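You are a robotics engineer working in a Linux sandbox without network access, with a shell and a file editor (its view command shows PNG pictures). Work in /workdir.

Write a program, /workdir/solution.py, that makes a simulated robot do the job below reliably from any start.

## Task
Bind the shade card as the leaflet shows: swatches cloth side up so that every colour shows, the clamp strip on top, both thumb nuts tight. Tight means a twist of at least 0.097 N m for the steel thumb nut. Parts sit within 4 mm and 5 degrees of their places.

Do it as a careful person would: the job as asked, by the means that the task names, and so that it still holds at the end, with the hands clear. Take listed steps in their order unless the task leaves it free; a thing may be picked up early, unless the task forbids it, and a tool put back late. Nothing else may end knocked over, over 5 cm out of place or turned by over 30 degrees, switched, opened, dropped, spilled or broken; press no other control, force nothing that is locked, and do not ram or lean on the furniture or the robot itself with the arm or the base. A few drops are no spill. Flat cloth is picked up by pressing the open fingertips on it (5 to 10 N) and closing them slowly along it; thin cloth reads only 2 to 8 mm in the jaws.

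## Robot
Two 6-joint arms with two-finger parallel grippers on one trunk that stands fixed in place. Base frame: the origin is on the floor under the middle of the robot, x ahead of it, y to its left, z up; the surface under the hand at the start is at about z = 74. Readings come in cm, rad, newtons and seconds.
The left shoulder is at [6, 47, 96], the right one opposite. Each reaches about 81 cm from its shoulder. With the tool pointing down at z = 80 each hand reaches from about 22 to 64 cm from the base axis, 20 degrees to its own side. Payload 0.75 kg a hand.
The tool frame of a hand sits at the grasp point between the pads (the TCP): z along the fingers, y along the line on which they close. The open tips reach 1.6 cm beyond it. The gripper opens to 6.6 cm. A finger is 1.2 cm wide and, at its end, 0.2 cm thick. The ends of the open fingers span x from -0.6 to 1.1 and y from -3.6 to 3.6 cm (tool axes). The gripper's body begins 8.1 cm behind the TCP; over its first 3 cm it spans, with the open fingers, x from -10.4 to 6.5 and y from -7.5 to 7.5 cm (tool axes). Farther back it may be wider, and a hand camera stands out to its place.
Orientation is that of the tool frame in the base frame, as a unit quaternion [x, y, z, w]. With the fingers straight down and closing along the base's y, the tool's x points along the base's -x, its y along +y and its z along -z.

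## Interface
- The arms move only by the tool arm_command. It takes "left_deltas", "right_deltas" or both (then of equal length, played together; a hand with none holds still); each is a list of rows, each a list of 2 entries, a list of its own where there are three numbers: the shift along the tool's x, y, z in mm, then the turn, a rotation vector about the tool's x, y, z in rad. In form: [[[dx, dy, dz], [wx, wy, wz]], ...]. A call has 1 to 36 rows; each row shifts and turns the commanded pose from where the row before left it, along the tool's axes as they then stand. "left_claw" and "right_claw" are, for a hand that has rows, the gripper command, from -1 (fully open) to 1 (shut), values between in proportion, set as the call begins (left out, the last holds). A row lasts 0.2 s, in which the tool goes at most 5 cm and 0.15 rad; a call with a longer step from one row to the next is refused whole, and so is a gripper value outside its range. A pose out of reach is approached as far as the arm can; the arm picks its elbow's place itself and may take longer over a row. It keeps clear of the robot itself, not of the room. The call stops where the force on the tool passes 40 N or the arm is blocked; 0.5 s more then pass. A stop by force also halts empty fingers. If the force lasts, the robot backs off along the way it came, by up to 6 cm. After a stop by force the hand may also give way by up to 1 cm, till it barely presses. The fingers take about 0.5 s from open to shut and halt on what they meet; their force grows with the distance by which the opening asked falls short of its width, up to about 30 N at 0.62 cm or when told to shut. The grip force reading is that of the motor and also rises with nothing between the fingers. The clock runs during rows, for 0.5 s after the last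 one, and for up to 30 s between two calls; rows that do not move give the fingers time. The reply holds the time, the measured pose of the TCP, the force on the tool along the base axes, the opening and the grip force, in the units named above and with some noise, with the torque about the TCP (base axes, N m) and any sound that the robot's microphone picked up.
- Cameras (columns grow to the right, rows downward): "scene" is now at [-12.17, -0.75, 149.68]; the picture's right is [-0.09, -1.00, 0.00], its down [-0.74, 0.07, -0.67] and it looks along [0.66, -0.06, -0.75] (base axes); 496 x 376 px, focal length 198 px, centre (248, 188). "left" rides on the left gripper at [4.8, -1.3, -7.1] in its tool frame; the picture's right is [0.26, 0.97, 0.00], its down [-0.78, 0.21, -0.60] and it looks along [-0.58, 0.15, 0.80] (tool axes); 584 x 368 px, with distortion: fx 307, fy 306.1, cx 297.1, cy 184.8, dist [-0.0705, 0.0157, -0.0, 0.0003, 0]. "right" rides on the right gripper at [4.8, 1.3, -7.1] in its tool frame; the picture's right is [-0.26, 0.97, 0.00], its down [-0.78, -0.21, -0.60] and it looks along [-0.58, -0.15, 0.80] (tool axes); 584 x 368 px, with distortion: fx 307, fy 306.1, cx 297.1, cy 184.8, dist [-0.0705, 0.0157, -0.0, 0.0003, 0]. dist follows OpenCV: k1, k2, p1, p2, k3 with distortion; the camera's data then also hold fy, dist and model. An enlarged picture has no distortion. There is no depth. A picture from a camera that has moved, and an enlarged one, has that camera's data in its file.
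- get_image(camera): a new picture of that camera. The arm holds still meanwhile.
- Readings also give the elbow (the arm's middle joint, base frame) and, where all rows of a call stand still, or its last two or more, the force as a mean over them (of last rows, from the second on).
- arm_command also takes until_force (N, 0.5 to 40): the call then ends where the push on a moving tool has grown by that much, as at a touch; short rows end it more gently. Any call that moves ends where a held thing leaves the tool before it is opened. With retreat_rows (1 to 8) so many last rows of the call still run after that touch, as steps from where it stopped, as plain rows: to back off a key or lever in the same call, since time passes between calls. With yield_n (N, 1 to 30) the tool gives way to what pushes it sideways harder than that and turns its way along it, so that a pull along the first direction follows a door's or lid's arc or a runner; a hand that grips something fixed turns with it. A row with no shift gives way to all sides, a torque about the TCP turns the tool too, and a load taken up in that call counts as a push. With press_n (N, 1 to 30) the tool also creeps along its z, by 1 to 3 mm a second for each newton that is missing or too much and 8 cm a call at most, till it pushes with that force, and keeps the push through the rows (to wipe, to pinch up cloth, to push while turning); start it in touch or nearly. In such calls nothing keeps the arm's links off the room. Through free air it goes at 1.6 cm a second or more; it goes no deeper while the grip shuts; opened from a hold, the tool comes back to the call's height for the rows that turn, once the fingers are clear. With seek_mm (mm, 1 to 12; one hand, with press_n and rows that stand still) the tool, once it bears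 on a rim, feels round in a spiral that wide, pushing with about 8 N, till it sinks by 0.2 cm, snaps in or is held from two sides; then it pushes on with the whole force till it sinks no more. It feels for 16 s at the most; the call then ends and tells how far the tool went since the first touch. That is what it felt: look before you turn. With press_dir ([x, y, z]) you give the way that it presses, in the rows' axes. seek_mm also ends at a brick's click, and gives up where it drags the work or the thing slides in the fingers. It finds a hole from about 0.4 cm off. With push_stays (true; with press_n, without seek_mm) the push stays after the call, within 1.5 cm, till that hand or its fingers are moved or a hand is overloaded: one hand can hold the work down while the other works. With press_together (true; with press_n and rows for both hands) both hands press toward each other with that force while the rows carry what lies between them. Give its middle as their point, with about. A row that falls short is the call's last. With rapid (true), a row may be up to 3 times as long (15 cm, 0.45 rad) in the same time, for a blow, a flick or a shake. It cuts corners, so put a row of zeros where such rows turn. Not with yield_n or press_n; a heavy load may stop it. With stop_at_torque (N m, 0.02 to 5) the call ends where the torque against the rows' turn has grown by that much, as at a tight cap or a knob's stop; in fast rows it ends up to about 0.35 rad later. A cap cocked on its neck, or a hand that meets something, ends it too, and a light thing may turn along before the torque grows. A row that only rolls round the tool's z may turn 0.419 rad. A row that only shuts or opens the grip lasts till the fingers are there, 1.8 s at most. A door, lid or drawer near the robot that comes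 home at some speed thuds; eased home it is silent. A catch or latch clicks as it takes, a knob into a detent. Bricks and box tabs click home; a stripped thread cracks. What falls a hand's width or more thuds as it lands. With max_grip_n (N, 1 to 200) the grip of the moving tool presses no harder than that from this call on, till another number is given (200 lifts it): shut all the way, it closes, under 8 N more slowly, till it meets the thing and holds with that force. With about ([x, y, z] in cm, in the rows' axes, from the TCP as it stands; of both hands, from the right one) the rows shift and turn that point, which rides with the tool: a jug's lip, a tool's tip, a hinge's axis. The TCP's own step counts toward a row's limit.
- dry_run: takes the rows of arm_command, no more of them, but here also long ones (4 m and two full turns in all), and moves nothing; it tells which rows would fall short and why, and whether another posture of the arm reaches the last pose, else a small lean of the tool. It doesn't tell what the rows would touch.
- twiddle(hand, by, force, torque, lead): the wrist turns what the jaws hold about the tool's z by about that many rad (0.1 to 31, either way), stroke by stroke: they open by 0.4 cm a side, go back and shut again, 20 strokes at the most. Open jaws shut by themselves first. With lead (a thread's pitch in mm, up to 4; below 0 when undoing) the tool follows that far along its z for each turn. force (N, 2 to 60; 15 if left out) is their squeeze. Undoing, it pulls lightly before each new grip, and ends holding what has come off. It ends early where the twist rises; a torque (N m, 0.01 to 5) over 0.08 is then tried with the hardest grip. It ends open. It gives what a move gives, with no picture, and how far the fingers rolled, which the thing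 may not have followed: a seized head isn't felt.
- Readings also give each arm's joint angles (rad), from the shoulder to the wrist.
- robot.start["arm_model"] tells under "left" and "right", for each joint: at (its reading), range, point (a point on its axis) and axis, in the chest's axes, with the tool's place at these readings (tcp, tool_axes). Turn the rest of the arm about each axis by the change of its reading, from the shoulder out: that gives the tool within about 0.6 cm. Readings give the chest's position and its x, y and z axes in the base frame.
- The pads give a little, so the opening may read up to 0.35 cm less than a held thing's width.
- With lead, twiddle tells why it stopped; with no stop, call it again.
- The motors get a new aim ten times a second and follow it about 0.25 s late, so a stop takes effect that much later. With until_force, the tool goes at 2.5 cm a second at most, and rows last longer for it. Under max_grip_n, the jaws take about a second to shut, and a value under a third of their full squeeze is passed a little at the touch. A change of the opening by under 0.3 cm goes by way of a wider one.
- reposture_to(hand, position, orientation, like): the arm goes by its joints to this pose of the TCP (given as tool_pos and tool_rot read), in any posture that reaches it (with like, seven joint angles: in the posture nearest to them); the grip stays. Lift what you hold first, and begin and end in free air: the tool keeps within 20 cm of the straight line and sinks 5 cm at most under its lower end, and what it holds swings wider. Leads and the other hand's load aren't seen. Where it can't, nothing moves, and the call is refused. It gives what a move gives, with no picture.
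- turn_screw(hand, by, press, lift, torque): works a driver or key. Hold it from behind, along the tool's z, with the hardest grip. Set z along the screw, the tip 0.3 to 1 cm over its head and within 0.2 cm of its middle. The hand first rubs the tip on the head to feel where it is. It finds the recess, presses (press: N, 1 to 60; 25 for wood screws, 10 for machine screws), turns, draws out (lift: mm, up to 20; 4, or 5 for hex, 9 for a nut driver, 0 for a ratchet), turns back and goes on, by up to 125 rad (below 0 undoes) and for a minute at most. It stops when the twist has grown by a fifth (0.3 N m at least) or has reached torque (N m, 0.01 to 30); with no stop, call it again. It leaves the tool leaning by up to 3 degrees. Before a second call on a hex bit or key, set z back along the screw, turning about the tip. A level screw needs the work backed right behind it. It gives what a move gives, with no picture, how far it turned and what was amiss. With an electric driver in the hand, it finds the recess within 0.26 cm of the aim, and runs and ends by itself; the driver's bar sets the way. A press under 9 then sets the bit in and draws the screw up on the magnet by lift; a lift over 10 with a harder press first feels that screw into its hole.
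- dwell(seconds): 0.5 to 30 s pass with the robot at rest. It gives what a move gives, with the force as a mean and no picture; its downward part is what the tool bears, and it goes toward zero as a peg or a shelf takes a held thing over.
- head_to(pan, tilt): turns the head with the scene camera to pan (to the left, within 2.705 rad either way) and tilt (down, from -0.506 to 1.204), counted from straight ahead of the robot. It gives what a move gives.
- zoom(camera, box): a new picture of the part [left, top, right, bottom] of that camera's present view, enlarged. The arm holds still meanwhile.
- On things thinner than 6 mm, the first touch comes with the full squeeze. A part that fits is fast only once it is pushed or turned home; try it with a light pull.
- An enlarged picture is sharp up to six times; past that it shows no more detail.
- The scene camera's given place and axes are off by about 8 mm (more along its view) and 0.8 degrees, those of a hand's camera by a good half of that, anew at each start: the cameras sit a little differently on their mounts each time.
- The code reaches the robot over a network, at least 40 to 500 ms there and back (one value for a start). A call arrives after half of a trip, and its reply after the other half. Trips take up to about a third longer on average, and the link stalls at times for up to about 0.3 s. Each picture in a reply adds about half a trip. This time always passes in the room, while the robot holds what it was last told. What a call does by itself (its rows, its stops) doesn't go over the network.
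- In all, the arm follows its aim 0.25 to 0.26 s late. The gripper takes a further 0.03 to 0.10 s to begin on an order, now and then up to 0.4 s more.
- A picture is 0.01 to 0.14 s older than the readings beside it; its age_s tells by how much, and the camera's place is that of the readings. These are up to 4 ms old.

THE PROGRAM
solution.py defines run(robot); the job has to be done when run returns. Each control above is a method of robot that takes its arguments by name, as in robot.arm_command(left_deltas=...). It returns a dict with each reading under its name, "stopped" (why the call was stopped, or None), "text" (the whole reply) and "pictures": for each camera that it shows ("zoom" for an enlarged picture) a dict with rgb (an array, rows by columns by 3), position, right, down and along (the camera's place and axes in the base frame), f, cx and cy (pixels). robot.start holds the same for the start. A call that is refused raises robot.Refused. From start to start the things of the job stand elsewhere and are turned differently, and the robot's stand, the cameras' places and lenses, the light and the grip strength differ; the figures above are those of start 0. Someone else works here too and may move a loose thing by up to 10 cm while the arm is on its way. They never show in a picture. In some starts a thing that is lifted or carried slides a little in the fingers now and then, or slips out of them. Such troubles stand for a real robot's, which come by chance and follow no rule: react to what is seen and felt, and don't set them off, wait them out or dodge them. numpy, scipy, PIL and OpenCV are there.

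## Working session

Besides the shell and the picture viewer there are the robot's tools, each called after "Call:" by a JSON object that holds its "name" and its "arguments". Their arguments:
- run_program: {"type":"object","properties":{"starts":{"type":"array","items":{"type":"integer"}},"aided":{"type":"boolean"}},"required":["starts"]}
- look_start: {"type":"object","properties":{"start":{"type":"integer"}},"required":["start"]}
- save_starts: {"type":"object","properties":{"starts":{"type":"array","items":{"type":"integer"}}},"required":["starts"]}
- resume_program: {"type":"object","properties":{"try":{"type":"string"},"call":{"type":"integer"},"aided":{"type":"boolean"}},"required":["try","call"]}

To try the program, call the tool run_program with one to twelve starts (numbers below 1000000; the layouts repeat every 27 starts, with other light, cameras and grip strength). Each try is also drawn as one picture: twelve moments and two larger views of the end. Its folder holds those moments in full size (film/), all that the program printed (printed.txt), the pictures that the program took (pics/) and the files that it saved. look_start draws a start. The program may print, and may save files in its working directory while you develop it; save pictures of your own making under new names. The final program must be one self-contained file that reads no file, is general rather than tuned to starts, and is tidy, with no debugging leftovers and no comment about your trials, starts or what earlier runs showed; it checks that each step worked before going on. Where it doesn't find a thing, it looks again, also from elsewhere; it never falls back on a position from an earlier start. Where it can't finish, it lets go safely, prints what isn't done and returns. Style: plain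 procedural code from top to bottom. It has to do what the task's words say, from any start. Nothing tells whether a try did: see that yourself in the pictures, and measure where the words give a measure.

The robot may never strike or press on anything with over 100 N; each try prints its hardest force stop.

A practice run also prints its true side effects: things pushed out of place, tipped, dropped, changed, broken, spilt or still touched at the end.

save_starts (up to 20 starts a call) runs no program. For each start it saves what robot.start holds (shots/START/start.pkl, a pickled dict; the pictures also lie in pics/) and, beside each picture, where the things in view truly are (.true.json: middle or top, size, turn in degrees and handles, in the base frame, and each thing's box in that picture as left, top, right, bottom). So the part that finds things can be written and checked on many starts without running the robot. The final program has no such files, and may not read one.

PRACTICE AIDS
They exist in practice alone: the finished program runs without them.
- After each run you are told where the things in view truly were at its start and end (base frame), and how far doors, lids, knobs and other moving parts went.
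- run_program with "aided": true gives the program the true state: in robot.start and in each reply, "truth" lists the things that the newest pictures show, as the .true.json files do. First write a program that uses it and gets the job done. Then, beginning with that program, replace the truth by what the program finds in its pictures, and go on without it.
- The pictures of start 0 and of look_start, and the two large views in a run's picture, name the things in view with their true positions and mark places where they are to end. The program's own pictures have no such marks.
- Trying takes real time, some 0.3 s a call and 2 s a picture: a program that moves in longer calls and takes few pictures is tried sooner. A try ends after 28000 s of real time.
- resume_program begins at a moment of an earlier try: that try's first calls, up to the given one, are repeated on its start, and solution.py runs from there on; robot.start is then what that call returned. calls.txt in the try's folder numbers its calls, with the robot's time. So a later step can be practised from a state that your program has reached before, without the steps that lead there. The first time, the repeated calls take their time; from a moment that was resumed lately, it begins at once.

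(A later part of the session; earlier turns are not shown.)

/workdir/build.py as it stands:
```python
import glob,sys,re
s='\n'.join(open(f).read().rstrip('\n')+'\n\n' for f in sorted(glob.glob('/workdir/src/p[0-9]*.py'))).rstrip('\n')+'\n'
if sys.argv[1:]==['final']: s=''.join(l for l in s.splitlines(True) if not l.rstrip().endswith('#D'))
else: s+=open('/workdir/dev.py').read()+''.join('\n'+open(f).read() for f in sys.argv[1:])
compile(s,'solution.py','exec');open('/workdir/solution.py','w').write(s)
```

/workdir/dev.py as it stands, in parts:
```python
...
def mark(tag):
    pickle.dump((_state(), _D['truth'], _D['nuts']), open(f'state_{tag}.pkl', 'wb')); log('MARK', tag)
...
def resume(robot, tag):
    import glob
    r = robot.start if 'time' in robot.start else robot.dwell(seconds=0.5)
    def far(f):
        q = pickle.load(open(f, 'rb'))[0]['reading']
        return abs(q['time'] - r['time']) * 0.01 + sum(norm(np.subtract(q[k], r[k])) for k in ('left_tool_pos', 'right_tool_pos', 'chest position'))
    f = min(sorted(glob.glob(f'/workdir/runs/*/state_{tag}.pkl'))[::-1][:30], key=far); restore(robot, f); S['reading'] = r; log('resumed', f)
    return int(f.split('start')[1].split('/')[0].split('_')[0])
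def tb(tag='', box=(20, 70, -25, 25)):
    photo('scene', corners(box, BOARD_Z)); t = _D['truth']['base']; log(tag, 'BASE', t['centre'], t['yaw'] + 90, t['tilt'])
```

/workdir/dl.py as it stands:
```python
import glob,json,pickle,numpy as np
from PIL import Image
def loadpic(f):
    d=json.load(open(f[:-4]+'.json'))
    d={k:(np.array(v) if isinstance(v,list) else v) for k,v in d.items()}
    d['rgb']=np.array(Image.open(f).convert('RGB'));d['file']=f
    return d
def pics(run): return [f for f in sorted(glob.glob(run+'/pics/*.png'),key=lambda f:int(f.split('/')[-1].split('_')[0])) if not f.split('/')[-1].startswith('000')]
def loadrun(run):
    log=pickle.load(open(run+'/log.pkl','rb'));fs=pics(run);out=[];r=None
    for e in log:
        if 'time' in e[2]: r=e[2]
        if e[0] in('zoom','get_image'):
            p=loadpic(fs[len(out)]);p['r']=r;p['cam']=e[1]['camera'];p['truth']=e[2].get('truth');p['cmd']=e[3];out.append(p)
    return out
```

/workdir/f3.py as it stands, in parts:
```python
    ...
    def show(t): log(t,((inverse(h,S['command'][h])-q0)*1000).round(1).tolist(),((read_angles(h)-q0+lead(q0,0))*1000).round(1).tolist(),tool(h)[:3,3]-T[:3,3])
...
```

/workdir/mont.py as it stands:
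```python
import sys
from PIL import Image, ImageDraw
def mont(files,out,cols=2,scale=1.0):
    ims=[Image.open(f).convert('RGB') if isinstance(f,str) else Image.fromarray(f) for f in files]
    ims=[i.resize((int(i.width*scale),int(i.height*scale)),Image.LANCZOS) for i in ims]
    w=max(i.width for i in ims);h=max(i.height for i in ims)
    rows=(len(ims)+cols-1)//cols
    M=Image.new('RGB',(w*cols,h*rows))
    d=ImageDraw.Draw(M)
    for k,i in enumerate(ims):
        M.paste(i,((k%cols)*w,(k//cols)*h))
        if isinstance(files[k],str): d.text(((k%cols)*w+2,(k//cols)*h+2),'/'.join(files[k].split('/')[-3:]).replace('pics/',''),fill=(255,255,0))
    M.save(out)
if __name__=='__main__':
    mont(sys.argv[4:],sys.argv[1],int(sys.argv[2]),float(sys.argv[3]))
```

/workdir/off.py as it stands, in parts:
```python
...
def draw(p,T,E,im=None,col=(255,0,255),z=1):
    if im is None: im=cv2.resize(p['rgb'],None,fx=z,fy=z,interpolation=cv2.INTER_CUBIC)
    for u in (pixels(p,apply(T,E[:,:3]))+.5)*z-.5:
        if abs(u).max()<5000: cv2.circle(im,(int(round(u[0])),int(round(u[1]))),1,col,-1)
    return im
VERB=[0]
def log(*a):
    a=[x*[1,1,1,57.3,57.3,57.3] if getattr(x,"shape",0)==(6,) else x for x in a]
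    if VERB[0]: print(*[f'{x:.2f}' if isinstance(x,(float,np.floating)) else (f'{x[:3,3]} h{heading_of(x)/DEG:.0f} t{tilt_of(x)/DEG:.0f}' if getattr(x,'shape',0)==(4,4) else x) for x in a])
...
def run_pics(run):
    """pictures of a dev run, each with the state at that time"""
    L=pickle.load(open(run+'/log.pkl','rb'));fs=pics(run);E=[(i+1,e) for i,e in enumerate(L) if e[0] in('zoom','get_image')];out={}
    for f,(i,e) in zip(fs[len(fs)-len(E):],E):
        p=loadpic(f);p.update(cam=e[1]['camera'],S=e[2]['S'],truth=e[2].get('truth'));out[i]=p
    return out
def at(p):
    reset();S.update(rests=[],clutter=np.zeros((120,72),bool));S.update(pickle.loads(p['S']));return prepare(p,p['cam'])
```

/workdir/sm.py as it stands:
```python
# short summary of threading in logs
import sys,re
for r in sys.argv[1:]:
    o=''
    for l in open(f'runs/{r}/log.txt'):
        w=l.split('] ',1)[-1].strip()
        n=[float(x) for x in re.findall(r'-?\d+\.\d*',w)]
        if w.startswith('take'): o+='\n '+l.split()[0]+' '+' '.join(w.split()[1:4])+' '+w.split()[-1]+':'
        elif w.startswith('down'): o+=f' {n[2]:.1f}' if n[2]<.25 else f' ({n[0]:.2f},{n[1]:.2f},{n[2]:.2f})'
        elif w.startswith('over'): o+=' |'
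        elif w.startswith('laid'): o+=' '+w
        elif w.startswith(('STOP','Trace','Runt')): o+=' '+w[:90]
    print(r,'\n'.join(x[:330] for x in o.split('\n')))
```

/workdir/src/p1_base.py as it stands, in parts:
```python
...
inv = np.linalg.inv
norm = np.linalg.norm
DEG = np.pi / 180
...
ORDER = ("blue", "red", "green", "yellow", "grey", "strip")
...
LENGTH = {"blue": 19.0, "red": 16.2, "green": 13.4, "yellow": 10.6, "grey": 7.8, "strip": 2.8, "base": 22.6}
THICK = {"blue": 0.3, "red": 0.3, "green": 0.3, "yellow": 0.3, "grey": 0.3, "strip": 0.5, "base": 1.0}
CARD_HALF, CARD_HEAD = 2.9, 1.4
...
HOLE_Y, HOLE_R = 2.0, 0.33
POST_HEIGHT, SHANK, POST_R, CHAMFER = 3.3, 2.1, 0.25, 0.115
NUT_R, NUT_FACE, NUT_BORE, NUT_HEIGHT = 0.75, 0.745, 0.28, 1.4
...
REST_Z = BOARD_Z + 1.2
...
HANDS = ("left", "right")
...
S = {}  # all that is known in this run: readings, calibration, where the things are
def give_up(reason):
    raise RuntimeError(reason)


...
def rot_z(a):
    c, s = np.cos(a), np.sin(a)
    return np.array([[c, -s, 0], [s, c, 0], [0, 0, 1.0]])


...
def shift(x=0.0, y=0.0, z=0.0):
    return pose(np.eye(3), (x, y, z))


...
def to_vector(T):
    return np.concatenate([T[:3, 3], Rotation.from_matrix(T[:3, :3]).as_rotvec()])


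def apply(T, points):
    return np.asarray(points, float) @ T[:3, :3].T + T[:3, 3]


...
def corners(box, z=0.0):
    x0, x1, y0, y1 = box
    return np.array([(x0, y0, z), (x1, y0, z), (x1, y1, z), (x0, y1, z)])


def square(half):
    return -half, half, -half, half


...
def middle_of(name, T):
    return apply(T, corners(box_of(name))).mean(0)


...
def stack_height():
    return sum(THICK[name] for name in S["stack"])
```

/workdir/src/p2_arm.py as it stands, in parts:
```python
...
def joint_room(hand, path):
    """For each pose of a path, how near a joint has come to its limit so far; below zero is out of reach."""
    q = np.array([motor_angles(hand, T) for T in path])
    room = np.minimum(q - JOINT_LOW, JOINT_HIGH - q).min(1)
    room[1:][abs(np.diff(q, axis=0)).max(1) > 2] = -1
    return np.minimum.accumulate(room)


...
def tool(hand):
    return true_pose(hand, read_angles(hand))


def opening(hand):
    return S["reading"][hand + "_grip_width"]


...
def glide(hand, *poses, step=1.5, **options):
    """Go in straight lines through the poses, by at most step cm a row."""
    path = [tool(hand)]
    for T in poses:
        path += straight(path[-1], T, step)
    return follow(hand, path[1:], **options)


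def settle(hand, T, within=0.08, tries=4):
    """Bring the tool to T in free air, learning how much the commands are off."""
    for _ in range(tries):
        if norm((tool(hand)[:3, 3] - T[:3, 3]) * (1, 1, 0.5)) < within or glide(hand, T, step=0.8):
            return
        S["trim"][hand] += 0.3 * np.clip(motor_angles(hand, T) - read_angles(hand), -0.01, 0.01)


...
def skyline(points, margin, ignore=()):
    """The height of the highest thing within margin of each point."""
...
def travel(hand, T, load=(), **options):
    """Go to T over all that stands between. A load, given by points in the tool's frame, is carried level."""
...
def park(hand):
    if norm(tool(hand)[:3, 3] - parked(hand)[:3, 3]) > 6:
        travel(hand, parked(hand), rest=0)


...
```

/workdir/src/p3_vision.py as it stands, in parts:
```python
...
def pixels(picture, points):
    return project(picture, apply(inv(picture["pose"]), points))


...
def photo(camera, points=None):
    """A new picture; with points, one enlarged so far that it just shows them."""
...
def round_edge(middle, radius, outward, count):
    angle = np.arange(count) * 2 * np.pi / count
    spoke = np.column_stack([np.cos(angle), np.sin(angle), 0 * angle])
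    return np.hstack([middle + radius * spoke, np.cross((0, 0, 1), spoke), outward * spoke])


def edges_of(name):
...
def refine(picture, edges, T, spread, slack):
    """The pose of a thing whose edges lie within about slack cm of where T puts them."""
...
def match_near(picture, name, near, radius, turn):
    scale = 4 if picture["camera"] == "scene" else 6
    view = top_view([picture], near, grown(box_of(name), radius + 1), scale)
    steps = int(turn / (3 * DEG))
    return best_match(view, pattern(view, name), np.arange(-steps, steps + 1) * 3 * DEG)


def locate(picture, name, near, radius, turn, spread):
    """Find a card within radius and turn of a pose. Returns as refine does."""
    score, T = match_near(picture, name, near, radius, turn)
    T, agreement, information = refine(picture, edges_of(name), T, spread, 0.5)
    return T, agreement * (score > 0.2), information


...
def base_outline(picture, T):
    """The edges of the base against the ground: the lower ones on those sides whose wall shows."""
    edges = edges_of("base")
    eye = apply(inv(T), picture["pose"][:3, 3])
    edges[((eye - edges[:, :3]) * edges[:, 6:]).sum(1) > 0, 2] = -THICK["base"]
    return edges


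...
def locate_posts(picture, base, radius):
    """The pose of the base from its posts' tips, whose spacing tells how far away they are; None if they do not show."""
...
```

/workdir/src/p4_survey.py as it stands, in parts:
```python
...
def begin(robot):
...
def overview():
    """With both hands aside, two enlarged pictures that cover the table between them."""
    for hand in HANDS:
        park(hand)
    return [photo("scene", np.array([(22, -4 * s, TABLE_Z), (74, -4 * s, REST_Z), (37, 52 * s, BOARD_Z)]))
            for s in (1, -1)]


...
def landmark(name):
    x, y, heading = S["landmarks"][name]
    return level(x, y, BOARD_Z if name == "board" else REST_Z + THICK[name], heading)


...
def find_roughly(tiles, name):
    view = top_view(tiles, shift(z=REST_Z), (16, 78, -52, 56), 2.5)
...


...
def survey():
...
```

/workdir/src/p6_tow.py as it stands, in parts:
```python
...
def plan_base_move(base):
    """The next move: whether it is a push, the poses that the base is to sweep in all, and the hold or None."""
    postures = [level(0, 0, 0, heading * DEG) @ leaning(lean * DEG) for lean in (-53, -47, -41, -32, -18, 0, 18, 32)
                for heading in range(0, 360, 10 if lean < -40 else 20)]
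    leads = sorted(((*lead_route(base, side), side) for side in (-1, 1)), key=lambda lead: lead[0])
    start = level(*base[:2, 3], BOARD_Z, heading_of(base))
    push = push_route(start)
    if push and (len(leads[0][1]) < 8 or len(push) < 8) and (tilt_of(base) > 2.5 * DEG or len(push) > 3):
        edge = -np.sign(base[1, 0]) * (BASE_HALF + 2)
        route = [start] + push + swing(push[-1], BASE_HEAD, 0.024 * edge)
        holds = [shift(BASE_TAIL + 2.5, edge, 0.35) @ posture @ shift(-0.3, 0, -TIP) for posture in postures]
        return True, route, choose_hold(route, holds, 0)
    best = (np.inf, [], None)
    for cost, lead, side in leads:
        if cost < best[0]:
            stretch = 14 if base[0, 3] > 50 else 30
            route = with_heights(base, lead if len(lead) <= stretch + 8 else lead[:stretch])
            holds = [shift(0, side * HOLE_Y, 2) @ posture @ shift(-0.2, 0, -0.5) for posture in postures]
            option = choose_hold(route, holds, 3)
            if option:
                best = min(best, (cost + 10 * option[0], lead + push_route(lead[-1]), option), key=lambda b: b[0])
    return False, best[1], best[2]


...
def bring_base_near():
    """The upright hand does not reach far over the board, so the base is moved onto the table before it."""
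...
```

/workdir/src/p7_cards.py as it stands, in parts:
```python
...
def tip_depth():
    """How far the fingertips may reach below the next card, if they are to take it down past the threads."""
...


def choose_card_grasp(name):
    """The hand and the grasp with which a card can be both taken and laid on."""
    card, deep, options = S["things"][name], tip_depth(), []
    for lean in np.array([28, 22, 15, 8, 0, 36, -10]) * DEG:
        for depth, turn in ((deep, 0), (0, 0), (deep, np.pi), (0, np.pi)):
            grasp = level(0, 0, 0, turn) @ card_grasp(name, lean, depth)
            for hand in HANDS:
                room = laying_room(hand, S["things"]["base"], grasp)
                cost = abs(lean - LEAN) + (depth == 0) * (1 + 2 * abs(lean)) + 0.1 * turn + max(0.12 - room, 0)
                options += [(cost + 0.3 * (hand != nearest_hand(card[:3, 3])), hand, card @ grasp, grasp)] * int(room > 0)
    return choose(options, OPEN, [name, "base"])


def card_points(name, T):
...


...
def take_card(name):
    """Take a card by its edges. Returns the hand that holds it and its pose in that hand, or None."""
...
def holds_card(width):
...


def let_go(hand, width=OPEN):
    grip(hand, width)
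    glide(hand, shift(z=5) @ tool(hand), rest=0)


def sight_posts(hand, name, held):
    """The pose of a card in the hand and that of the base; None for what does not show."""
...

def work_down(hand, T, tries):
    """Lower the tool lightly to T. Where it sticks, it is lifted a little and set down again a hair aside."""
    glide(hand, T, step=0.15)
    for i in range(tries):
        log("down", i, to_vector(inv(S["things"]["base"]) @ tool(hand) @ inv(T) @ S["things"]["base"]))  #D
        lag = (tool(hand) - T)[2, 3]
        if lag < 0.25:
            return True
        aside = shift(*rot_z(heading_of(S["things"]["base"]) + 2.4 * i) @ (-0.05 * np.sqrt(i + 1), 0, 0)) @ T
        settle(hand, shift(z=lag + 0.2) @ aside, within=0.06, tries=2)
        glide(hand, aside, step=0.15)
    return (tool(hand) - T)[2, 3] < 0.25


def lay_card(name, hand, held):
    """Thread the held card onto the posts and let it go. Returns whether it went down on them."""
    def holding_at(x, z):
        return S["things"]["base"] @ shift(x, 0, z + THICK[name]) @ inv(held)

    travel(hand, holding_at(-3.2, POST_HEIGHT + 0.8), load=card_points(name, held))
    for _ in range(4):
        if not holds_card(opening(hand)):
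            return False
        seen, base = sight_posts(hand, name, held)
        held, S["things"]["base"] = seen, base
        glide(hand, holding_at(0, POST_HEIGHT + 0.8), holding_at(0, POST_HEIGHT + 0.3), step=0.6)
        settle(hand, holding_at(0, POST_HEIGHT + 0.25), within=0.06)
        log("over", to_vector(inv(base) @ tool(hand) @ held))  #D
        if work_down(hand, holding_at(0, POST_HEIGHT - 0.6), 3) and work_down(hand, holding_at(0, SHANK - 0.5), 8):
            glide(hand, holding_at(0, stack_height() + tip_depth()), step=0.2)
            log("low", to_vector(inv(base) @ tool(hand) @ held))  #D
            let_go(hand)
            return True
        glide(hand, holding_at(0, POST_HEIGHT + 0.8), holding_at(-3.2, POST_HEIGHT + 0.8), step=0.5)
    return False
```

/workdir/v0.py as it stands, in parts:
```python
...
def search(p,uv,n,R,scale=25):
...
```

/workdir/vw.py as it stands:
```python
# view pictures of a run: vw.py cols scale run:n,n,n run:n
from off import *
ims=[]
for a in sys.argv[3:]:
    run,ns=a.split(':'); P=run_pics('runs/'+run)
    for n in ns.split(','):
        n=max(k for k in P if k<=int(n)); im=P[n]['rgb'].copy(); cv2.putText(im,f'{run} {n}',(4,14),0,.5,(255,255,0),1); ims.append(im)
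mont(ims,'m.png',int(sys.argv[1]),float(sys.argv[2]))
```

```bash
cd /workdir && python - <<'E'
def sub(p,*pairs):
    s=open(p).read()
    for a,b in pairs:
        assert a in s,a
        s=s.replace(a,b)
    open(p,'w').write(s)
import inspect
sub('src/p1_base.py',('"base": 1.0}','"base": 1.2}'),('3.3, 2.1, 0.25','3.1, 1.9, 0.25'))
sub('src/p6_tow.py',('shift(0, side * HOLE_Y, 2)','shift(0, side * HOLE_Y, 1.8)'))
sub('src/p3_vision.py',('''    edges[((eye - edges[:, :3]) * edges[:, 6:]).sum(1) > 0, 2] = -THICK["base"]''','''    edges[:, 2] = np.where(((eye - edges[:, :3]) * edges[:, 6:]).sum(1) > 0, 0.1 - THICK["base"], -0.1)'''))
E
cat > ed.py <<'E'
def sub(p,*pairs):
    p='/workdir/src/'+[f for f in __import__('os').listdir('/workdir/src') if f.startswith(p)][0]
    s=open(p).read()
    for a,b in pairs:
        assert a in s,a
        s=s.replace(a,b)
    open(p,'w').write(s)
def func(p,name,new):
    """replace a whole top-level function"""
    import re
    p='/workdir/src/'+[f for f in __import__('os').listdir('/workdir/src') if f.startswith(p)][0]
    s=open(p).read(); a=s.index(f'def {name}('); m=re.search(r'\n\n\n(?=\S)',s[a:]); b=a+m.end() if m else len(s)
    open(p,'w').write(s[:a]+(new.strip('\n')+'\n\n\n' if new.strip() else '')+s[b:])
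E
sed -n '/take red/,/take green/p' runs/020_start19/log.txt | cut -c1-110; sed -n '/take grey/,$p' runs/020_start19/log.txt | cut -c1-110 | sed -n '4,30p'
```

```text
[70 162s] take red 0.00 left [60.44 20.6  77.41] h-0.3 t152.0
[73 174s] see_card red 1.00 [ 0.09 -0.05  0.08 -0.1  -0.09  0.09]
[75 177s] see_card red 0.94 [-0.05 -0.05 -0.08 -0.31 -0.18  0.08]
[78 182s] at grasp [ 0.06  0.08  0.01 -0.16  0.22  0.09]
[83 195s] in hand 0.92 [ 0.05  0.01  0.07 -1.17 -0.48 -0.55]
[83 195s] tips [0.58 0.72] [ 0.    0.11  0.24  0.    0.   -0.76]
[88 204s] over [ 0.03 -0.07  3.75 -0.1  -0.1  -0.21]
[89 206s] down 0 [ 0.1   0.05  0.58  0.14 -0.32 -0.18]
[92 212s] down 1 [-0.02  0.07  0.16 -0.13 -0.02  0.17]
[93 214s] down 0 [ 0.02  0.15  0.5  -0.11 -0.44  0.35]
[96 220s] down 1 [-0.1   0.11  0.32  0.16 -0.02  0.16]
[99 225s] down 2 [ 0.08  0.05  0.51 -0.   -0.21  0.22]
[102 230s] down 3 [ 0.06  0.17  0.5   0.1  -0.44  0.14]
[105 235s] down 4 [-0.05  0.    0.37  0.34 -0.2   0.1 ]
[108 240s] down 5 [ 0.17  0.12  0.51  0.1  -0.11  0.18]
[111 246s] down 6 [-0.03  0.12  0.26  0.36 -0.17  0.03]
[114 250s] down 7 [0.05 0.01 0.3  0.24 0.04 0.18]
[118 258s] low [ 0.07  0.03  1.45  0.1  -0.28  0.01]
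[121 261s] see_card red 1.00 [ 0.17  0.03  0.24  0.03 -0.64  0.03]
[121 261s] laid 0.33
[121 261s] take green 0.00 left [57.1  40.56 77.41] h-0.2 t152.0
[177 383s] at grasp [-0.04 -0.04  0.03  0.13 -0.35 -0.09]
[182 395s] in hand 0.98 [-0.07  0.03  0.01 -1.09 -0.08 -0.29]
[182 395s] tips [0.69 0.69] [ 0.03  0.17  0.23  0.    0.   -0.29]
[185 401s] over [-0.03  0.03  3.9   0.02  0.08 -0.13]
[186 404s] down 0 [-0.13  0.05  0.08 -0.12  0.2   0.28]
[187 407s] down 0 [-0.04  0.13  0.59  0.15 -0.02  0.13]
[190 412s] down 1 [-0.03  0.02  0.41 -0.05 -0.1  -0.1 ]
[193 417s] down 2 [ 0.    0.14  0.56  0.18 -0.34  0.03]
[196 422s] down 3 [ 0.05  0.15  0.56  0.08 -0.1   0.12]
[199 428s] down 4 [ 0.04  0.02  0.47  0.02 -0.2  -0.  ]
[202 433s] down 5 [ 0.12  0.17  0.58  0.09 -0.1   0.12]
[205 438s] down 6 [ 0.09  0.09  0.44  0.05 -0.51 -0.1 ]
[208 443s] down 7 [ 0.11  0.07  0.57  0.15 -0.36  0.19]
[214 452s] in hand 0.96 [-0.01  0.01 -0.04 -0.63  0.55  0.25]
[214 452s] tips [0.7  0.73] [ 0.14  0.02  0.05  0.    0.   -0.2 ]
[219 461s] over [ 0.07  0.07  3.95  0.28 -0.24 -0.12]
[220 463s] down 0 [ 0.11  0.04  0.61 -0.08 -0.36  0.27]
[223 468s] down 1 [ 0.18  0.11  0.61  0.27 -0.67  0.23]
[226 474s] down 2 [ 0.26 -0.02  0.6   0.07 -0.44  0.05]
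[232 483s] in hand 0.94 [-0.   -0.01 -0.01 -0.21  0.07  0.07]
[232 483s] tips [0.74 0.68] [ 0. -0.  0.  0.  0. -0.]
[237 492s] over [ 0.05  0.08  4.08  0.22 -0.16 -0.02]
[238 495s] down 0 [ 0.25  0.1   0.59 -0.05 -0.69  0.45]
[241 500s] down 1 [ 0.01  0.09  0.42  0.01 -0.18  0.06]
[244 505s] down 2 [ 0.01  0.02  0.47 -0.09 -0.09  0.13]
[249 512s] in hand 0.94 [-0.    0.01 -0.01 -0.08  0.09  0.04]
[249 512s] tips [0.75 0.67] [ 0.03  0.01 -0.04  0.    0.   -0.04]
```

```bash
cd /workdir && cat > t7.py <<'E'
from off import *
VERB[0]=1
ims=[]
for a in sys.argv[1:]:
    run,ns=a.split(':'); P=run_pics('runs/'+run)
    for n in map(int,ns.split(',')):
        wide=at(P[n-1]); close=at(P[n]); name=ORDER[len(S['stack'])]
        near=S['things']['base']@shift(-3.2,0,4.1+THICK[name])
        card,ag,_=locate(wide,name,near,1.5,0,[.5,.3,.3,.03,.1,.02])
        c2=refine(close,edges_of(name),card,[0.2, 0.1, 0.1, 0.003, 0.003, 0.01], 0.12)[0]
        log(run,n,name,ag,to_vector(inv(near)@card),to_vector(inv(card)@c2))
        E=np.vstack([edges_of(name)]+[round_edge((0,s*2,z),.33,1,12) for s in(-1,1) for z in (0,)])
        im=draw(close,c2,E,z=2); u=(pixels(close,c2[:3,3])*2).astype(int)
        ims.append(np.pad(im,((400,400),(400,400),(0,0)))[u[1]+400-200:u[1]+400+130,u[0]+400-350:u[0]+400+350])
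mont(ims,'m.png',2,1)
E
python t7.py 020_start19:83,182 020_start13:154 020_start7:$(grep 'in hand' runs/020_start7/log.txt | tail -1 | cut -c2-4) 2>&1 | tail -5; grep 'in hand' runs/020_start13/log.txt
```

```text
Traceback (most recent call last):
  File "/workdir/t7.py", line 7, in <module>
    wide=at(P[n-1]); close=at(P[n]); name=ORDER[len(S['stack'])]
            ~^^^^^
KeyError: 153
[64 172s] in hand 0.92 [-0.09 -0.   -0.05 -0.35  0.48 -0.32]
[94 238s] in hand 0.97 [-0.19 -0.   -0.03  0.22  0.3  -0.08]
[113 280s] in hand 0.98 [-0.21 -0.02  0.   -0.53  0.38 -0.25]
[136 335s] in hand 1.00 [-0.04 -0.01  0.01 -0.04 -0.22 -0.31]
[159 387s] in hand 0.99 [-0.23  0.   -0.07 -0.49  0.58  0.66]
[189 446s] in hand 0.99 [ 0.02 -0.   -0.01 -0.23 -0.14 -0.06]
[221 506s] in hand 0.99 [-0.01  0.01 -0.   -0.16  0.05 -0.01]
[253 568s] in hand 0.99 [ 0.01 -0.   -0.01  0.07 -0.11 -0.04]
```

```bash
cd /workdir && python t7.py 020_start19:83,182 020_start13:159 020_start7:$(grep 'in hand' runs/020_start7/log.txt | tail -1 | cut -c2-4) 2>&1 | tail -5
```

```text
020_start19 83 red 0.94 [-0.01 -0.16  0.05 -1.19 -0.32 -0.98] [ 0.02 -0.    0.02 -0.   -0.    0.01]
020_start19 182 grey 1.00 [-0.12 -0.23 -0.06 -1.51  0.28 -0.26] [ 0.   -0.01 -0.03  0.02  0.01  0.08]
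020_start13 159 grey 0.99 [-0.01 -0.09 -0.01 -0.55  0.26  0.78] [-0.01  0.01 -0.02 -0.01  0.01  0.01]
020_start7 200 strip 0.97 [-0.02  0.03  0.17 -0.57 -0.76  0.09] [-0.01 -0.01 -0.08  0.02  0.   -0.52]
```

View /workdir/m.png

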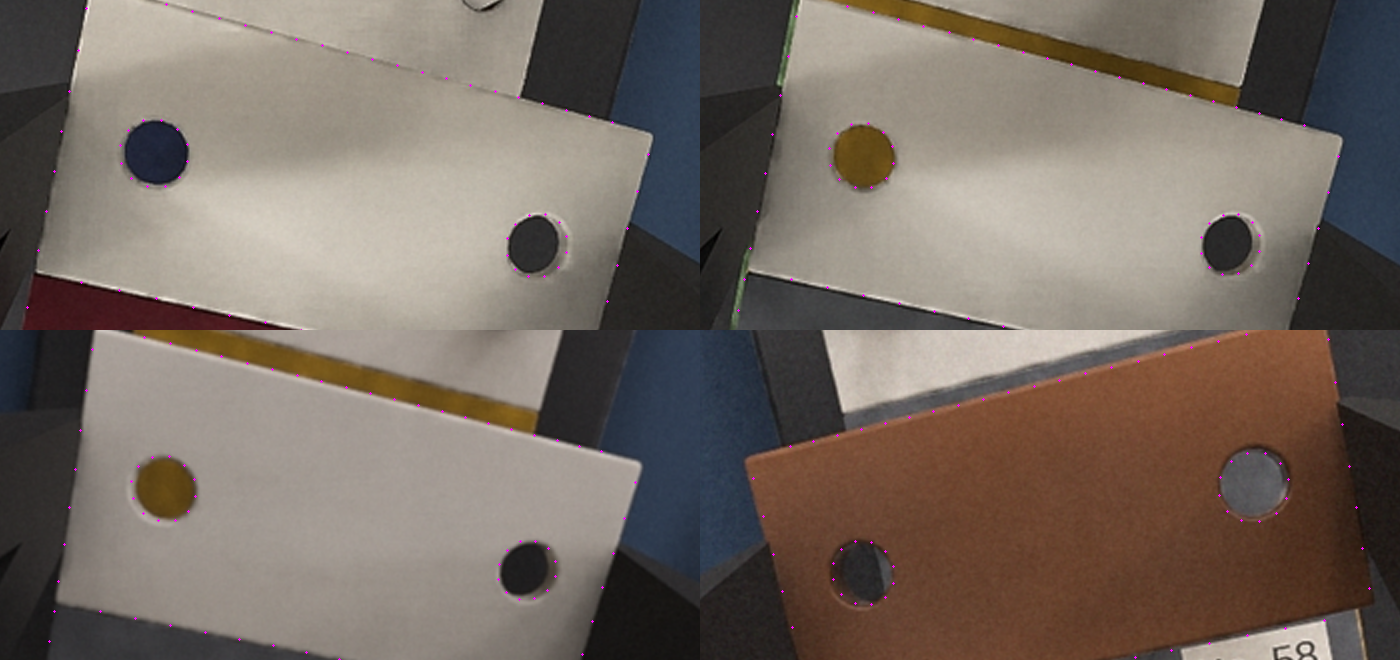

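```bash
cd /workdir && python - <<'E'
from ed import *
sub('p7',('[name, "base"]','[name]'))
func('p7','see_card','''
def search_card(name):
    """Find a card that is not where it was, with the scene camera."""
    score, T = find_roughly(overview(), name)
    others = [other for key, other in S["things"].items() if key in ORDER]
    log("search", name, score, T)  #D
    if score < 0.3 or any(norm((T - other)[:2, 3]) < 1 for other in others):
        give_up(f"the {name} card is not in sight")
    ray = middle_of(name, T) - S["whole"]["scene"]["pose"][:3, 3]
    floor = np.percentile(skyline(apply(T, edges_of(name)[:, :3] * 0.7), 0).clip(max=REST_Z), 60)
    S["things"][name] = shift(*ray * (floor + THICK[name] - T[2, 3]) / ray[2]) @ T


def see_card(hand, name, radius):
    """Bring a card's pose up to date from the hand camera. Returns how far off it was; far, if it does not show."""
    near, picture, fits = S["things"].pop(name), photo(hand), []
    for height in (0, -1.2, 1.2, -2.4):
        T, agreement, _ = locate(picture, name, shift(z=height) @ near, radius, 5 * radius * DEG, [1, 1, 0.5, 0.05, 0.05, 0.2])
        for _ in range(3 * (agreement < 0.9)):
            T, agreement, _ = refine(picture, edges_of(name), T, [1, 1, 1, 0.2, 0.2, 0.2], 0.7)
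        fits.append((agreement, T))
        if agreement > 0.85:
            break
    agreement, T = max(fits, key=lambda fit: fit[0])
    log("see_card", name, agreement, len(fits), to_vector(inv(near) @ T))  #D
    if agreement < 0.6 or match_near(picture, name, T, 0.5, 0)[0] < 0.25:
        return np.inf
    S["things"][name] = T
    return norm(apply(T, corners(square(3))) - apply(near, corners(square(3))), axis=1).max()
''')
func('p7','work_down','''
def work_down(hand, T, slack, tries):
    """Lower the tool lightly to within slack of T. Where it sticks, it is lifted and aimed against its drift."""
    aim = np.zeros(3)
    for i in range(tries):
        glide(hand, shift(*aim) @ T, step=0.15)
        log("down", i, to_vector(inv(S["things"]["base"]) @ tool(hand) @ inv(T) @ S["things"]["base"]), slack)  #D
        miss = (tool(hand) - T)[:3, 3]
        if miss[2] < slack:
            return True
        aim = (0.7 * aim - 0.6 * miss * (1, 1, 0) + rot_z(2.4 * i)[0] * 0.015 * i).clip(-0.25, 0.25)
        settle(hand, shift(*aim) @ shift(z=miss[2] + 0.2) @ T, within=0.06, tries=2)
    return False
''')
func('p7','lay_card','''
def thread_card(hand, name, held):
    """Take the held card down the posts. Returns whether it got there, and its pose in the hand."""
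    def holding_at(x, z):
        return S["things"]["base"] @ shift(x, 0, z + THICK[name]) @ inv(held)

    travel(hand, holding_at(-3.2, POST_HEIGHT + 0.8), load=card_points(name, held))
    for _ in range(5):
        seen, base = sight_posts(hand, name, held) if holds_card(opening(hand)) else (None, None)
        if seen is None or base is None:
            S["base seen by"] = None
            break
        held, S["things"]["base"], S["base seen by"] = seen, base, hand
        if joint_room(hand, [holding_at(0, z) for z in (POST_HEIGHT + 1, 1)])[-1] < 0:
            break
        if norm(to_vector(inv(tool(hand)) @ holding_at(-3.2, POST_HEIGHT + 0.8)) * (1, 1, 1, 10, 10, 10)) < 1.2:
            glide(hand, holding_at(0, POST_HEIGHT + 0.8), holding_at(0, POST_HEIGHT + 0.3), step=0.6)
            settle(hand, holding_at(0, POST_HEIGHT + 0.25), within=0.06)
            log("over", to_vector(inv(base) @ tool(hand) @ held))  #D
            if work_down(hand, holding_at(0, POST_HEIGHT - 0.7), 0.35, 3):
                if work_down(hand, holding_at(0, SHANK - 0.8), 0.58, 6):
                    glide(hand, holding_at(0, stack_height() + tip_depth()), step=0.2)
                    return True, held
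            glide(hand, holding_at(0, POST_HEIGHT + 0.8), step=0.4)
        glide(hand, holding_at(-3.2, POST_HEIGHT + 0.8), step=0.6)
    return False, held


def put_back(hand, name, held):
    """Lay a card back on its rest, or else on any free rest within reach."""
    for rest in [name] + S["stack"]:
        home = landmark(rest)
        if joint_room(hand, [shift(z=4) @ home @ inv(held), home @ inv(held)])[-1] > 0:
            travel(hand, shift(z=0.3) @ home @ inv(held), load=card_points(name, held))
            S["things"][name] = home
            return


def lies_on_stack(hand, name):
    """Whether the card that was just let go shows right down on the stack, with the posts in its holes."""
    base, on_top = S["things"]["base"], shift(z=stack_height() + THICK[name])
    base = locate_posts(photo(hand, apply(base, corners((-2, 2, -3.5, 3.5), POST_HEIGHT))), base, 1)
    S["things"][name] = S["things"]["base"] @ on_top
    if see_card(hand, name, 1) == np.inf or base is None:
        return False
    miss = to_vector(inv(base @ on_top) @ S["things"][name])
    log("laid", miss)  #D
    return abs(miss[:3]).max() < 0.28 and norm(miss[3:]) < 5 * DEG


def bind_card(name):
    for _ in range(10):
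        bring_base_near()
        hand, held = take_card(name) or (None, None)
        if hand:
            threaded, held = thread_card(hand, name, held)
            if not threaded and holds_card(opening(hand)):
                put_back(hand, name, held)
            let_go(hand)
            if threaded and lies_on_stack(hand, name):
                S["stack"].append(name)
                del S["things"][name]
                return
    give_up(f"the {name} card does not go onto the posts")
''')
sub('p7',('glide(hand, shift(z=5) @ tool(hand), rest=0)','glide(hand, shift(z=4) @ tool(hand))'))
E
cat > h2.py <<'E'
def clear_nuts_off(sweep): return False
def main(robot):
    if robot.start.get('time', 1) == 0:
        begin(robot); survey(); mark('cal')
        bring_base_near(); mark('base')
    else: resume(robot, 'base')
    for name in ORDER: bind_card(name)
    mark('cards')
    for h in HANDS: park(h)
    tb('end', (20, 40, -18, 18))
E
sed -i "s/if n\[2\]<.25 else/if n[2]<n[-1] else/; s/o+=' '+w$/o+=' '+str(n[:3])/" sm.py; python build.py h2.py; grep -A3 '^\[5[157] .*candidate' runs/020_start7/log.txt | grep -v err | cut -c1-150;  python vw.py 3 0.8 020_start7:51,55,63
```

```text
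[51 156s] base candidate [30.28 10.71 75.  ] h95.9 t0.0 False 0.07 0.03 [ 0.75  0.   -0.   -0.   -0.   -5.39]
[51 156s] base candidate [30.63 10.67 75.46] h95.9 t7.1 False 0.07 0.09 [ 1.15 -0.   -0.    0.   -0.   -0.82]
[51 156s] see_base left -0.23
[55 162s] find_base 0.89 146.55 71.77
--
[57 169s] base candidate [31.16 11.68 75.  ] h95.5 t0.0 True 0.64 0.78 [ 0.07 -0.42 -0.01 -0.   -0.01  0.74]
[57 169s] base candidate [31.64 11.82 75.6 ] h95.5 t7.1 True 0.63 0.75 [ 0.03  0.09 -0.02 -0.01 -0.03  0.8 ]
[57 169s] see_base left 0.73
[57 169s] push 0.31 left [39.97 -4.46 77.16] h96.3 t162.0 7 of 7 [30.93 11.83 75.2 ] h81.7 t0.0
```

View /workdir/m.png

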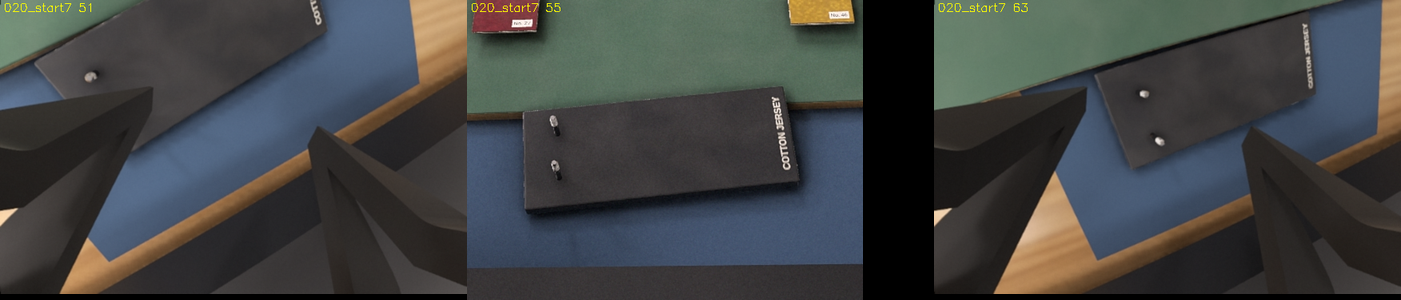

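Call:
{"name": "run_program", "arguments": {"starts": [14,19,10,22], "aided": true}}

```text
start 14: the program ran to its end; ended at 468 s after 196 calls; force stops 0; side effects: none; picture: runs/021_start14/film.png
truly, at the start (base frame, cm): shade card base middle [46.2, 2.7, 77.3], turned -92.0 degrees; blue swatch middle [55.0, -22.0, 76.6], turned -90.0 degrees; red swatch middle [55.0, 17.5, 76.6], turned -90.0 degrees; green swatch middle [53.0, 37.5, 76.6], turned -90.0 degrees; yellow swatch middle [52.0, -11.5, 76.6], turned -90.0 degrees; grey swatch middle [51.0, 27.5, 76.6], turned -90.0 degrees; clamp strip middle [59.0, -33.0, 76.6], turned -90.0 degrees; steel thumb nut middle [59.5, -28.0, 75.9], turned -99.0 degrees; steel thumb nut middle [58.2, -5.1, 75.9], turned -4.0 degrees; swatch board middle [55.0, 3.0, 75.2], turned -90.0 degrees
truly, at the end (base frame, cm): shade card base middle [28.4, -2.0, 76.1], turned 176.0 degrees; blue swatch middle [28.4, -2.4, 75.4], turned 176.0 degrees; red swatch middle [28.3, -3.8, 75.7], turned 176.0 degrees; green swatch middle [28.2, -5.2, 76.0], turned 176.0 degrees; yellow swatch middle [28.0, -6.6, 76.3], turned 176.0 degrees; grey swatch middle [28.0, -8.0, 76.6], turned 176.0 degrees; clamp strip middle [27.8, -10.5, 77.0], turned 175.0 degrees; pink face towel middle [44.4, -52.6, 76.3], its own corners [[52.6, -52.9, 75.7], [50.3, -60.6, 74.7], [46.8, -62.8, 75.8], [36.8, -45.2, 81.9]], 38% lying open; towel basket middle [54.5, -53.6, 77.0], turned -90.0 degrees; green face towel middle [63.2, -54.0, 76.9], its own corners [[57.7, -46.2, 75.7], [62.2, -53.4, 74.7], [71.9, -62.7, 79.5], [63.5, -44.5, 76.9]], 29% lying open

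start 19: the program ran to its end; ended at 490 s after 231 calls; force stops 0; side effects: none; picture: runs/021_start19/film.png
truly, at the start (base frame, cm): shade card base middle [37.2, 13.3, 77.1], turned 170.0 degrees; blue swatch middle [54.2, -19.3, 76.6], turned -90.0 degrees; red swatch middle [54.4, 20.2, 76.6], turned -90.0 degrees; green swatch middle [52.4, 40.2, 76.6], turned -90.0 degrees; yellow swatch middle [51.3, -8.8, 76.6], turned -90.0 degrees; grey swatch middle [50.4, 30.2, 76.6], turned -90.0 degrees; clamp strip middle [58.2, -30.3, 76.6], turned -90.0 degrees; steel thumb nut middle [65.7, -35.9, 75.9], turned -178.0 degrees; steel thumb nut middle [47.0, -26.2, 75.9], turned 178.0 degrees; swatch board middle [54.3, 5.7, 75.2], turned -90.0 degrees
truly, at the end (base frame, cm): shade card base middle [29.6, -3.2, 76.1], turned 171.0 degrees; blue swatch middle [29.5, -3.5, 75.4], turned 171.0 degrees; red swatch middle [29.3, -4.9, 75.7], turned 171.0 degrees; green swatch middle [29.1, -6.3, 76.0], turned 171.0 degrees; yellow swatch middle [28.8, -7.7, 76.3], turned 171.0 degrees; grey swatch middle [28.6, -9.1, 76.6], turned 171.0 degrees; clamp strip middle [28.2, -11.5, 77.0], turned 171.0 degrees; pink face towel middle [44.4, -52.6, 76.3], its own corners [[52.6, -52.9, 75.7], [50.3, -60.5, 74.7], [46.8, -62.8, 75.8], [36.8, -45.2, 81.9]], 38% lying open; towel basket middle [54.5, -53.6, 77.0], turned -90.0 degrees; green face towel middle [63.2, -53.9, 76.9], its own corners [[57.7, -46.2, 75.7], [62.2, -53.4, 74.7], [71.9, -62.7, 79.5], [63.5, -44.5, 76.9]], 29% lying open

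start 10: the program ran to its end; ended at 496 s after 224 calls; force stops 0; side effects: none; picture: runs/021_start10/film.png
truly, at the start (base frame, cm): shade card base middle [37.4, 1.0, 77.2], turned 96.0 degrees; blue swatch middle [55.0, -22.0, 76.6], turned -90.0 degrees; red swatch middle [55.0, 17.5, 76.6], turned -90.0 degrees; green swatch middle [53.0, 37.5, 76.6], turned -90.0 degrees; yellow swatch middle [52.0, -11.5, 76.6], turned -90.0 degrees; grey swatch middle [51.0, 27.5, 76.6], turned -90.0 degrees; clamp strip middle [59.0, -33.0, 76.6], turned -90.0 degrees; steel thumb nut middle [61.4, -40.4, 75.9], turned -163.0 degrees; steel thumb nut middle [37.2, -31.3, 74.7], turned -89.0 degrees; swatch board middle [55.0, 3.0, 75.2], turned -90.0 degrees; pink face towel middle [44.4, -52.6, 76.3], its own corners [[52.6, -52.9, 75.7], [50.3, -60.6, 74.7], [46.8, -62.8, 75.8], [36.8, -45.2, 81.9]], 38% lying open
truly, at the end (base frame, cm): shade card base middle [30.6, -0.1, 76.1], turned 160.0 degrees; blue swatch middle [30.4, -0.4, 75.4], turned 160.0 degrees; red swatch middle [29.9, -1.7, 75.7], turned 160.0 degrees; green swatch middle [29.5, -3.0, 76.0], turned 160.0 degrees; yellow swatch middle [29.1, -4.3, 76.3], turned 160.0 degrees; grey swatch middle [28.5, -5.6, 76.6], turned 160.0 degrees; clamp strip middle [27.7, -8.0, 77.0], turned 160.0 degrees; steel thumb nut middle [37.2, -31.3, 74.7], turned -89.0 degrees; pink face towel middle [44.4, -52.6, 76.3], its own corners [[52.6, -52.9, 75.7], [50.3, -60.6, 74.7], [46.8, -62.8, 75.8], [36.8, -45.2, 81.9]], 38% lying open; towel basket middle [54.5, -53.6, 77.0], turned -90.0 degrees; green face towel middle [63.2, -54.0, 76.9], its own corners [[57.7, -46.2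, 75.7], [62.2, -53.4, 74.7], [71.9, -62.7, 79.5], [63.5, -44.5, 76.9]], 29% lying open

start 22: the program ran to its end; ended at 613 s after 270 calls; force stops 0; side effects: none; picture: runs/021_start22/film.png
truly, at the start (base frame, cm): shade card base middle [55.0, 3.0, 77.3], turned -90.0 degrees; blue swatch middle [55.0, -22.0, 76.6], turned -90.0 degrees; red swatch middle [55.0, 17.5, 76.6], turned -90.0 degrees; green swatch middle [53.0, 37.5, 76.6], turned -90.0 degrees; yellow swatch middle [52.0, -11.5, 76.6], turned -90.0 degrees; grey swatch middle [51.0, 27.5, 76.6], turned -90.0 degrees; clamp strip middle [59.0, -33.0, 76.6], turned -90.0 degrees; steel thumb nut middle [53.4, -29.2, 75.9], turned -175.0 degrees; steel thumb nut middle [40.4, -36.6, 75.9], turned 146.0 degrees; swatch board middle [55.0, 3.0, 75.2], turned -90.0 degrees; pink face towel middle [44.4, -52.6, 76.3], its own corners [[52.6, -52.9, 75.7], [50.3, -60.5, 74.7], [46.9, -62.7, 75.8], [36.8, -45.1, 81.9]], 38% lying open; towel basket middle [54.5, -53.6, 77.0], turned -90.0 degrees; green face towel middle [63.2, -53.9, 76.9], its own corners [[57.7, -46.2, 75.7], [62.2, -53.4, 74.7], [71.9, -62.7, 79.5], [63.5, -44.5, 76.9]], 29% lying open
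truly, at the end (base frame, cm): shade card base middle [31.0, -2.4, 76.1], turned 171.0 degrees; blue swatch middle [31.0, -2.7, 75.4], turned 171.0 degrees; red swatch middle [30.8, -4.1, 75.7], turned 171.0 degrees; green swatch middle [30.5, -5.5, 76.0], turned 171.0 degrees; yellow swatch middle [30.4, -6.9, 76.3], turned 171.0 degrees; grey swatch middle [30.1, -8.2, 76.6], turned 171.0 degrees; clamp strip middle [29.7, -10.7, 77.0], turned 171.0 degrees; pink face towel middle [44.4, -52.6, 76.3], its own corners [[52.6, -52.9, 75.7], [50.3, -60.5, 74.7], [46.9, -62.7, 75.8], [36.8, -45.1, 81.9]], 38% lying open; towel basket middle [54.5, -53.6, 77.0], turned -90.0 degrees; green face towel middle [63.2, -53.9, 76.9], its own corners [[57.7, -46.2, 75.7], [62.2, -53.4, 74.7], [71.9, -62.7, 79.5], [63.5, -44.5, 76.9]], 29% lying open
```

```bash
cd /workdir; python sm.py 021_start14 021_start19 021_start10 021_start22; grep -h 'MARK cards' runs/021*/log.txt;  sed -n '/MARK cal/,/MARK base/p' runs/021_start10/log.txt | grep 'lead\|push\|err' | cut -c1-130
```

```text
021_start14 
 [54 blue 0.00 right t152.0: | 0.0 0.2 [0.04, 0.01, 0.03]
 [74 red 0.00 left t152.0: | -0.0 0.1 [0.02, 0.02, 0.17]
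 [98 green 0.00 left t152.0: | -0.0 0.2 [0.04, 0.01, 0.13]
 [120 yellow 0.00 right t152.0: | 0.1 0.3 [0.06, -0.02, 0.08]
 [145 grey 0.00 left t152.0: | -0.0 0.4 [0.04, 0.07, 0.12]
 [170 strip 0.00 right t152.0: | 0.1 0.4 [0.04, 0.03, 0.06]
021_start19 
 [45 blue 0.00 right t152.0: | 0.0 -0.1 [0.0, -0.04, 0.02]
 [68 red 0.00 left t152.0: | (0.34,0.22,0.72) 0.2 (0.09,0.14,0.80) 0.2 [0.04, -0.02, -0.07]
 [96 green 0.00 left t152.0: STOP arm_command stopped in row 14 (left hand): the held thing left the tool; the commande
 [116 green 0.00 left t152.0: | (0.03,0.09,0.62) (0.24,0.01,0.71) 0.1 (0.06,0.18,0.78) 0.2 [0.05, 0.01, 0.11]
 [150 yellow 0.00 right t152.0: | -0.1 (-0.06,0.03,0.62) (-0.08,-0.04,0.61) 0.6 [0.06, -0.05, 0.06]
 [181 grey 0.00 left t152.0: | (0.21,0.14,0.79) 0.1 0.4 [0.07, 0.02, 0.06]
 [208 strip 0.00 right t152.0: | 0.1 0.3 [0.02, -0.04, 0.15]
021_start10 
 [51 blue 0.02 right t152.0: | 0.1 0.2 [0.01, -0.15, 0.43]
 [72 blue 1.49 right t178.9: | 0.0 -0.0 [-0.03, -0.0, -0.22]
 [96 red 0.00 left t152.0: | -0.2 (0.08,0.19,0.85) 0.2 [-0.02, -0.05, 0.05]
 [122 green 0.00 left t152.0: | -0.2 0.1 [0.04, 0.06, 0.15]
 [145 yellow 0.01 right t152.0: | -0.0 0.3 [0.01, 0.01, 0.08]
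 [169 grey 0.00 left t152.0: | -0.0 0.5 [0.03, 0.01, 0.16]
 [193 strip 0.01 right t152.0: | 0.1 (-0.20,0.05,0.62) (0.01,-0.02,0.62) 0.3 [0.05, 0.03, 0.14]
021_start22 
 [78 blue 0.00 right t152.0: | -0.1 -0.1 [0.04, 0.0, 0.06]
 [101 red 0.00 left t152.0: | (0.17,0.09,0.85) 0.1 (0.05,0.20,0.88) 0.4 [0.01, 0.05, 0.04]
 [131 green 0.00 left t152.0: | (0.07,0.12,0.69) (0.08,0.08,0.70) (0.34,0.16,0.77) | 0.2 0.1 [0.04, -0.03, -0.01]
 [171 yellow 0.00 right t152.0: | -0.1 0.4 [-0.01, 0.04, 0.14]
 [195 grey 0.00 left t152.0: | (0.03,0.15,0.55) (0.02,0.06,0.63) (0.29,-0.02,0.67) | (0.02,0.12,0.49) (0.06,0.10,0.59) 0.1 (0.07,0.19,0.64) 0.3 [0.02, -0.01, 0.07]
 [241 strip 0.00 right t152.0: | 0.1 0.4 [0.05, -0.05, 0.1]
[222 489s] MARK cards
[194 461s] MARK cards
[229 484s] MARK cards
[268 606s] MARK cards
[35 86s] base [29.32  0.19 75.55] h-173.1 t5.1 err [-0.38 -0.04  0.35  0.51  5.07  0.86]
[35 86s] lead 0.00 right [29.55 -1.78 77.87] h-173.1 t174.9 14 of 28 [29.44 -8.81 75.5 ] h-147.9 t0.0
[45 117s] base [28.54 -8.83 75.6 ] h-129.3 t4.3 err [-0.33  0.12  0.4   3.31  2.81  0.63]
[45 117s] push 0.31 right [44.39  0.28 77.16] h-129.3 t162.0 13 of 13 [27.17 -8.23 75.2 ] h-98.2 t0.0
[51 141s] base [27.89 -7.68 75.2 ] h-109.5 t0.0 err [-0.26  0.12  0.    0.   -0.01  0.55]
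```

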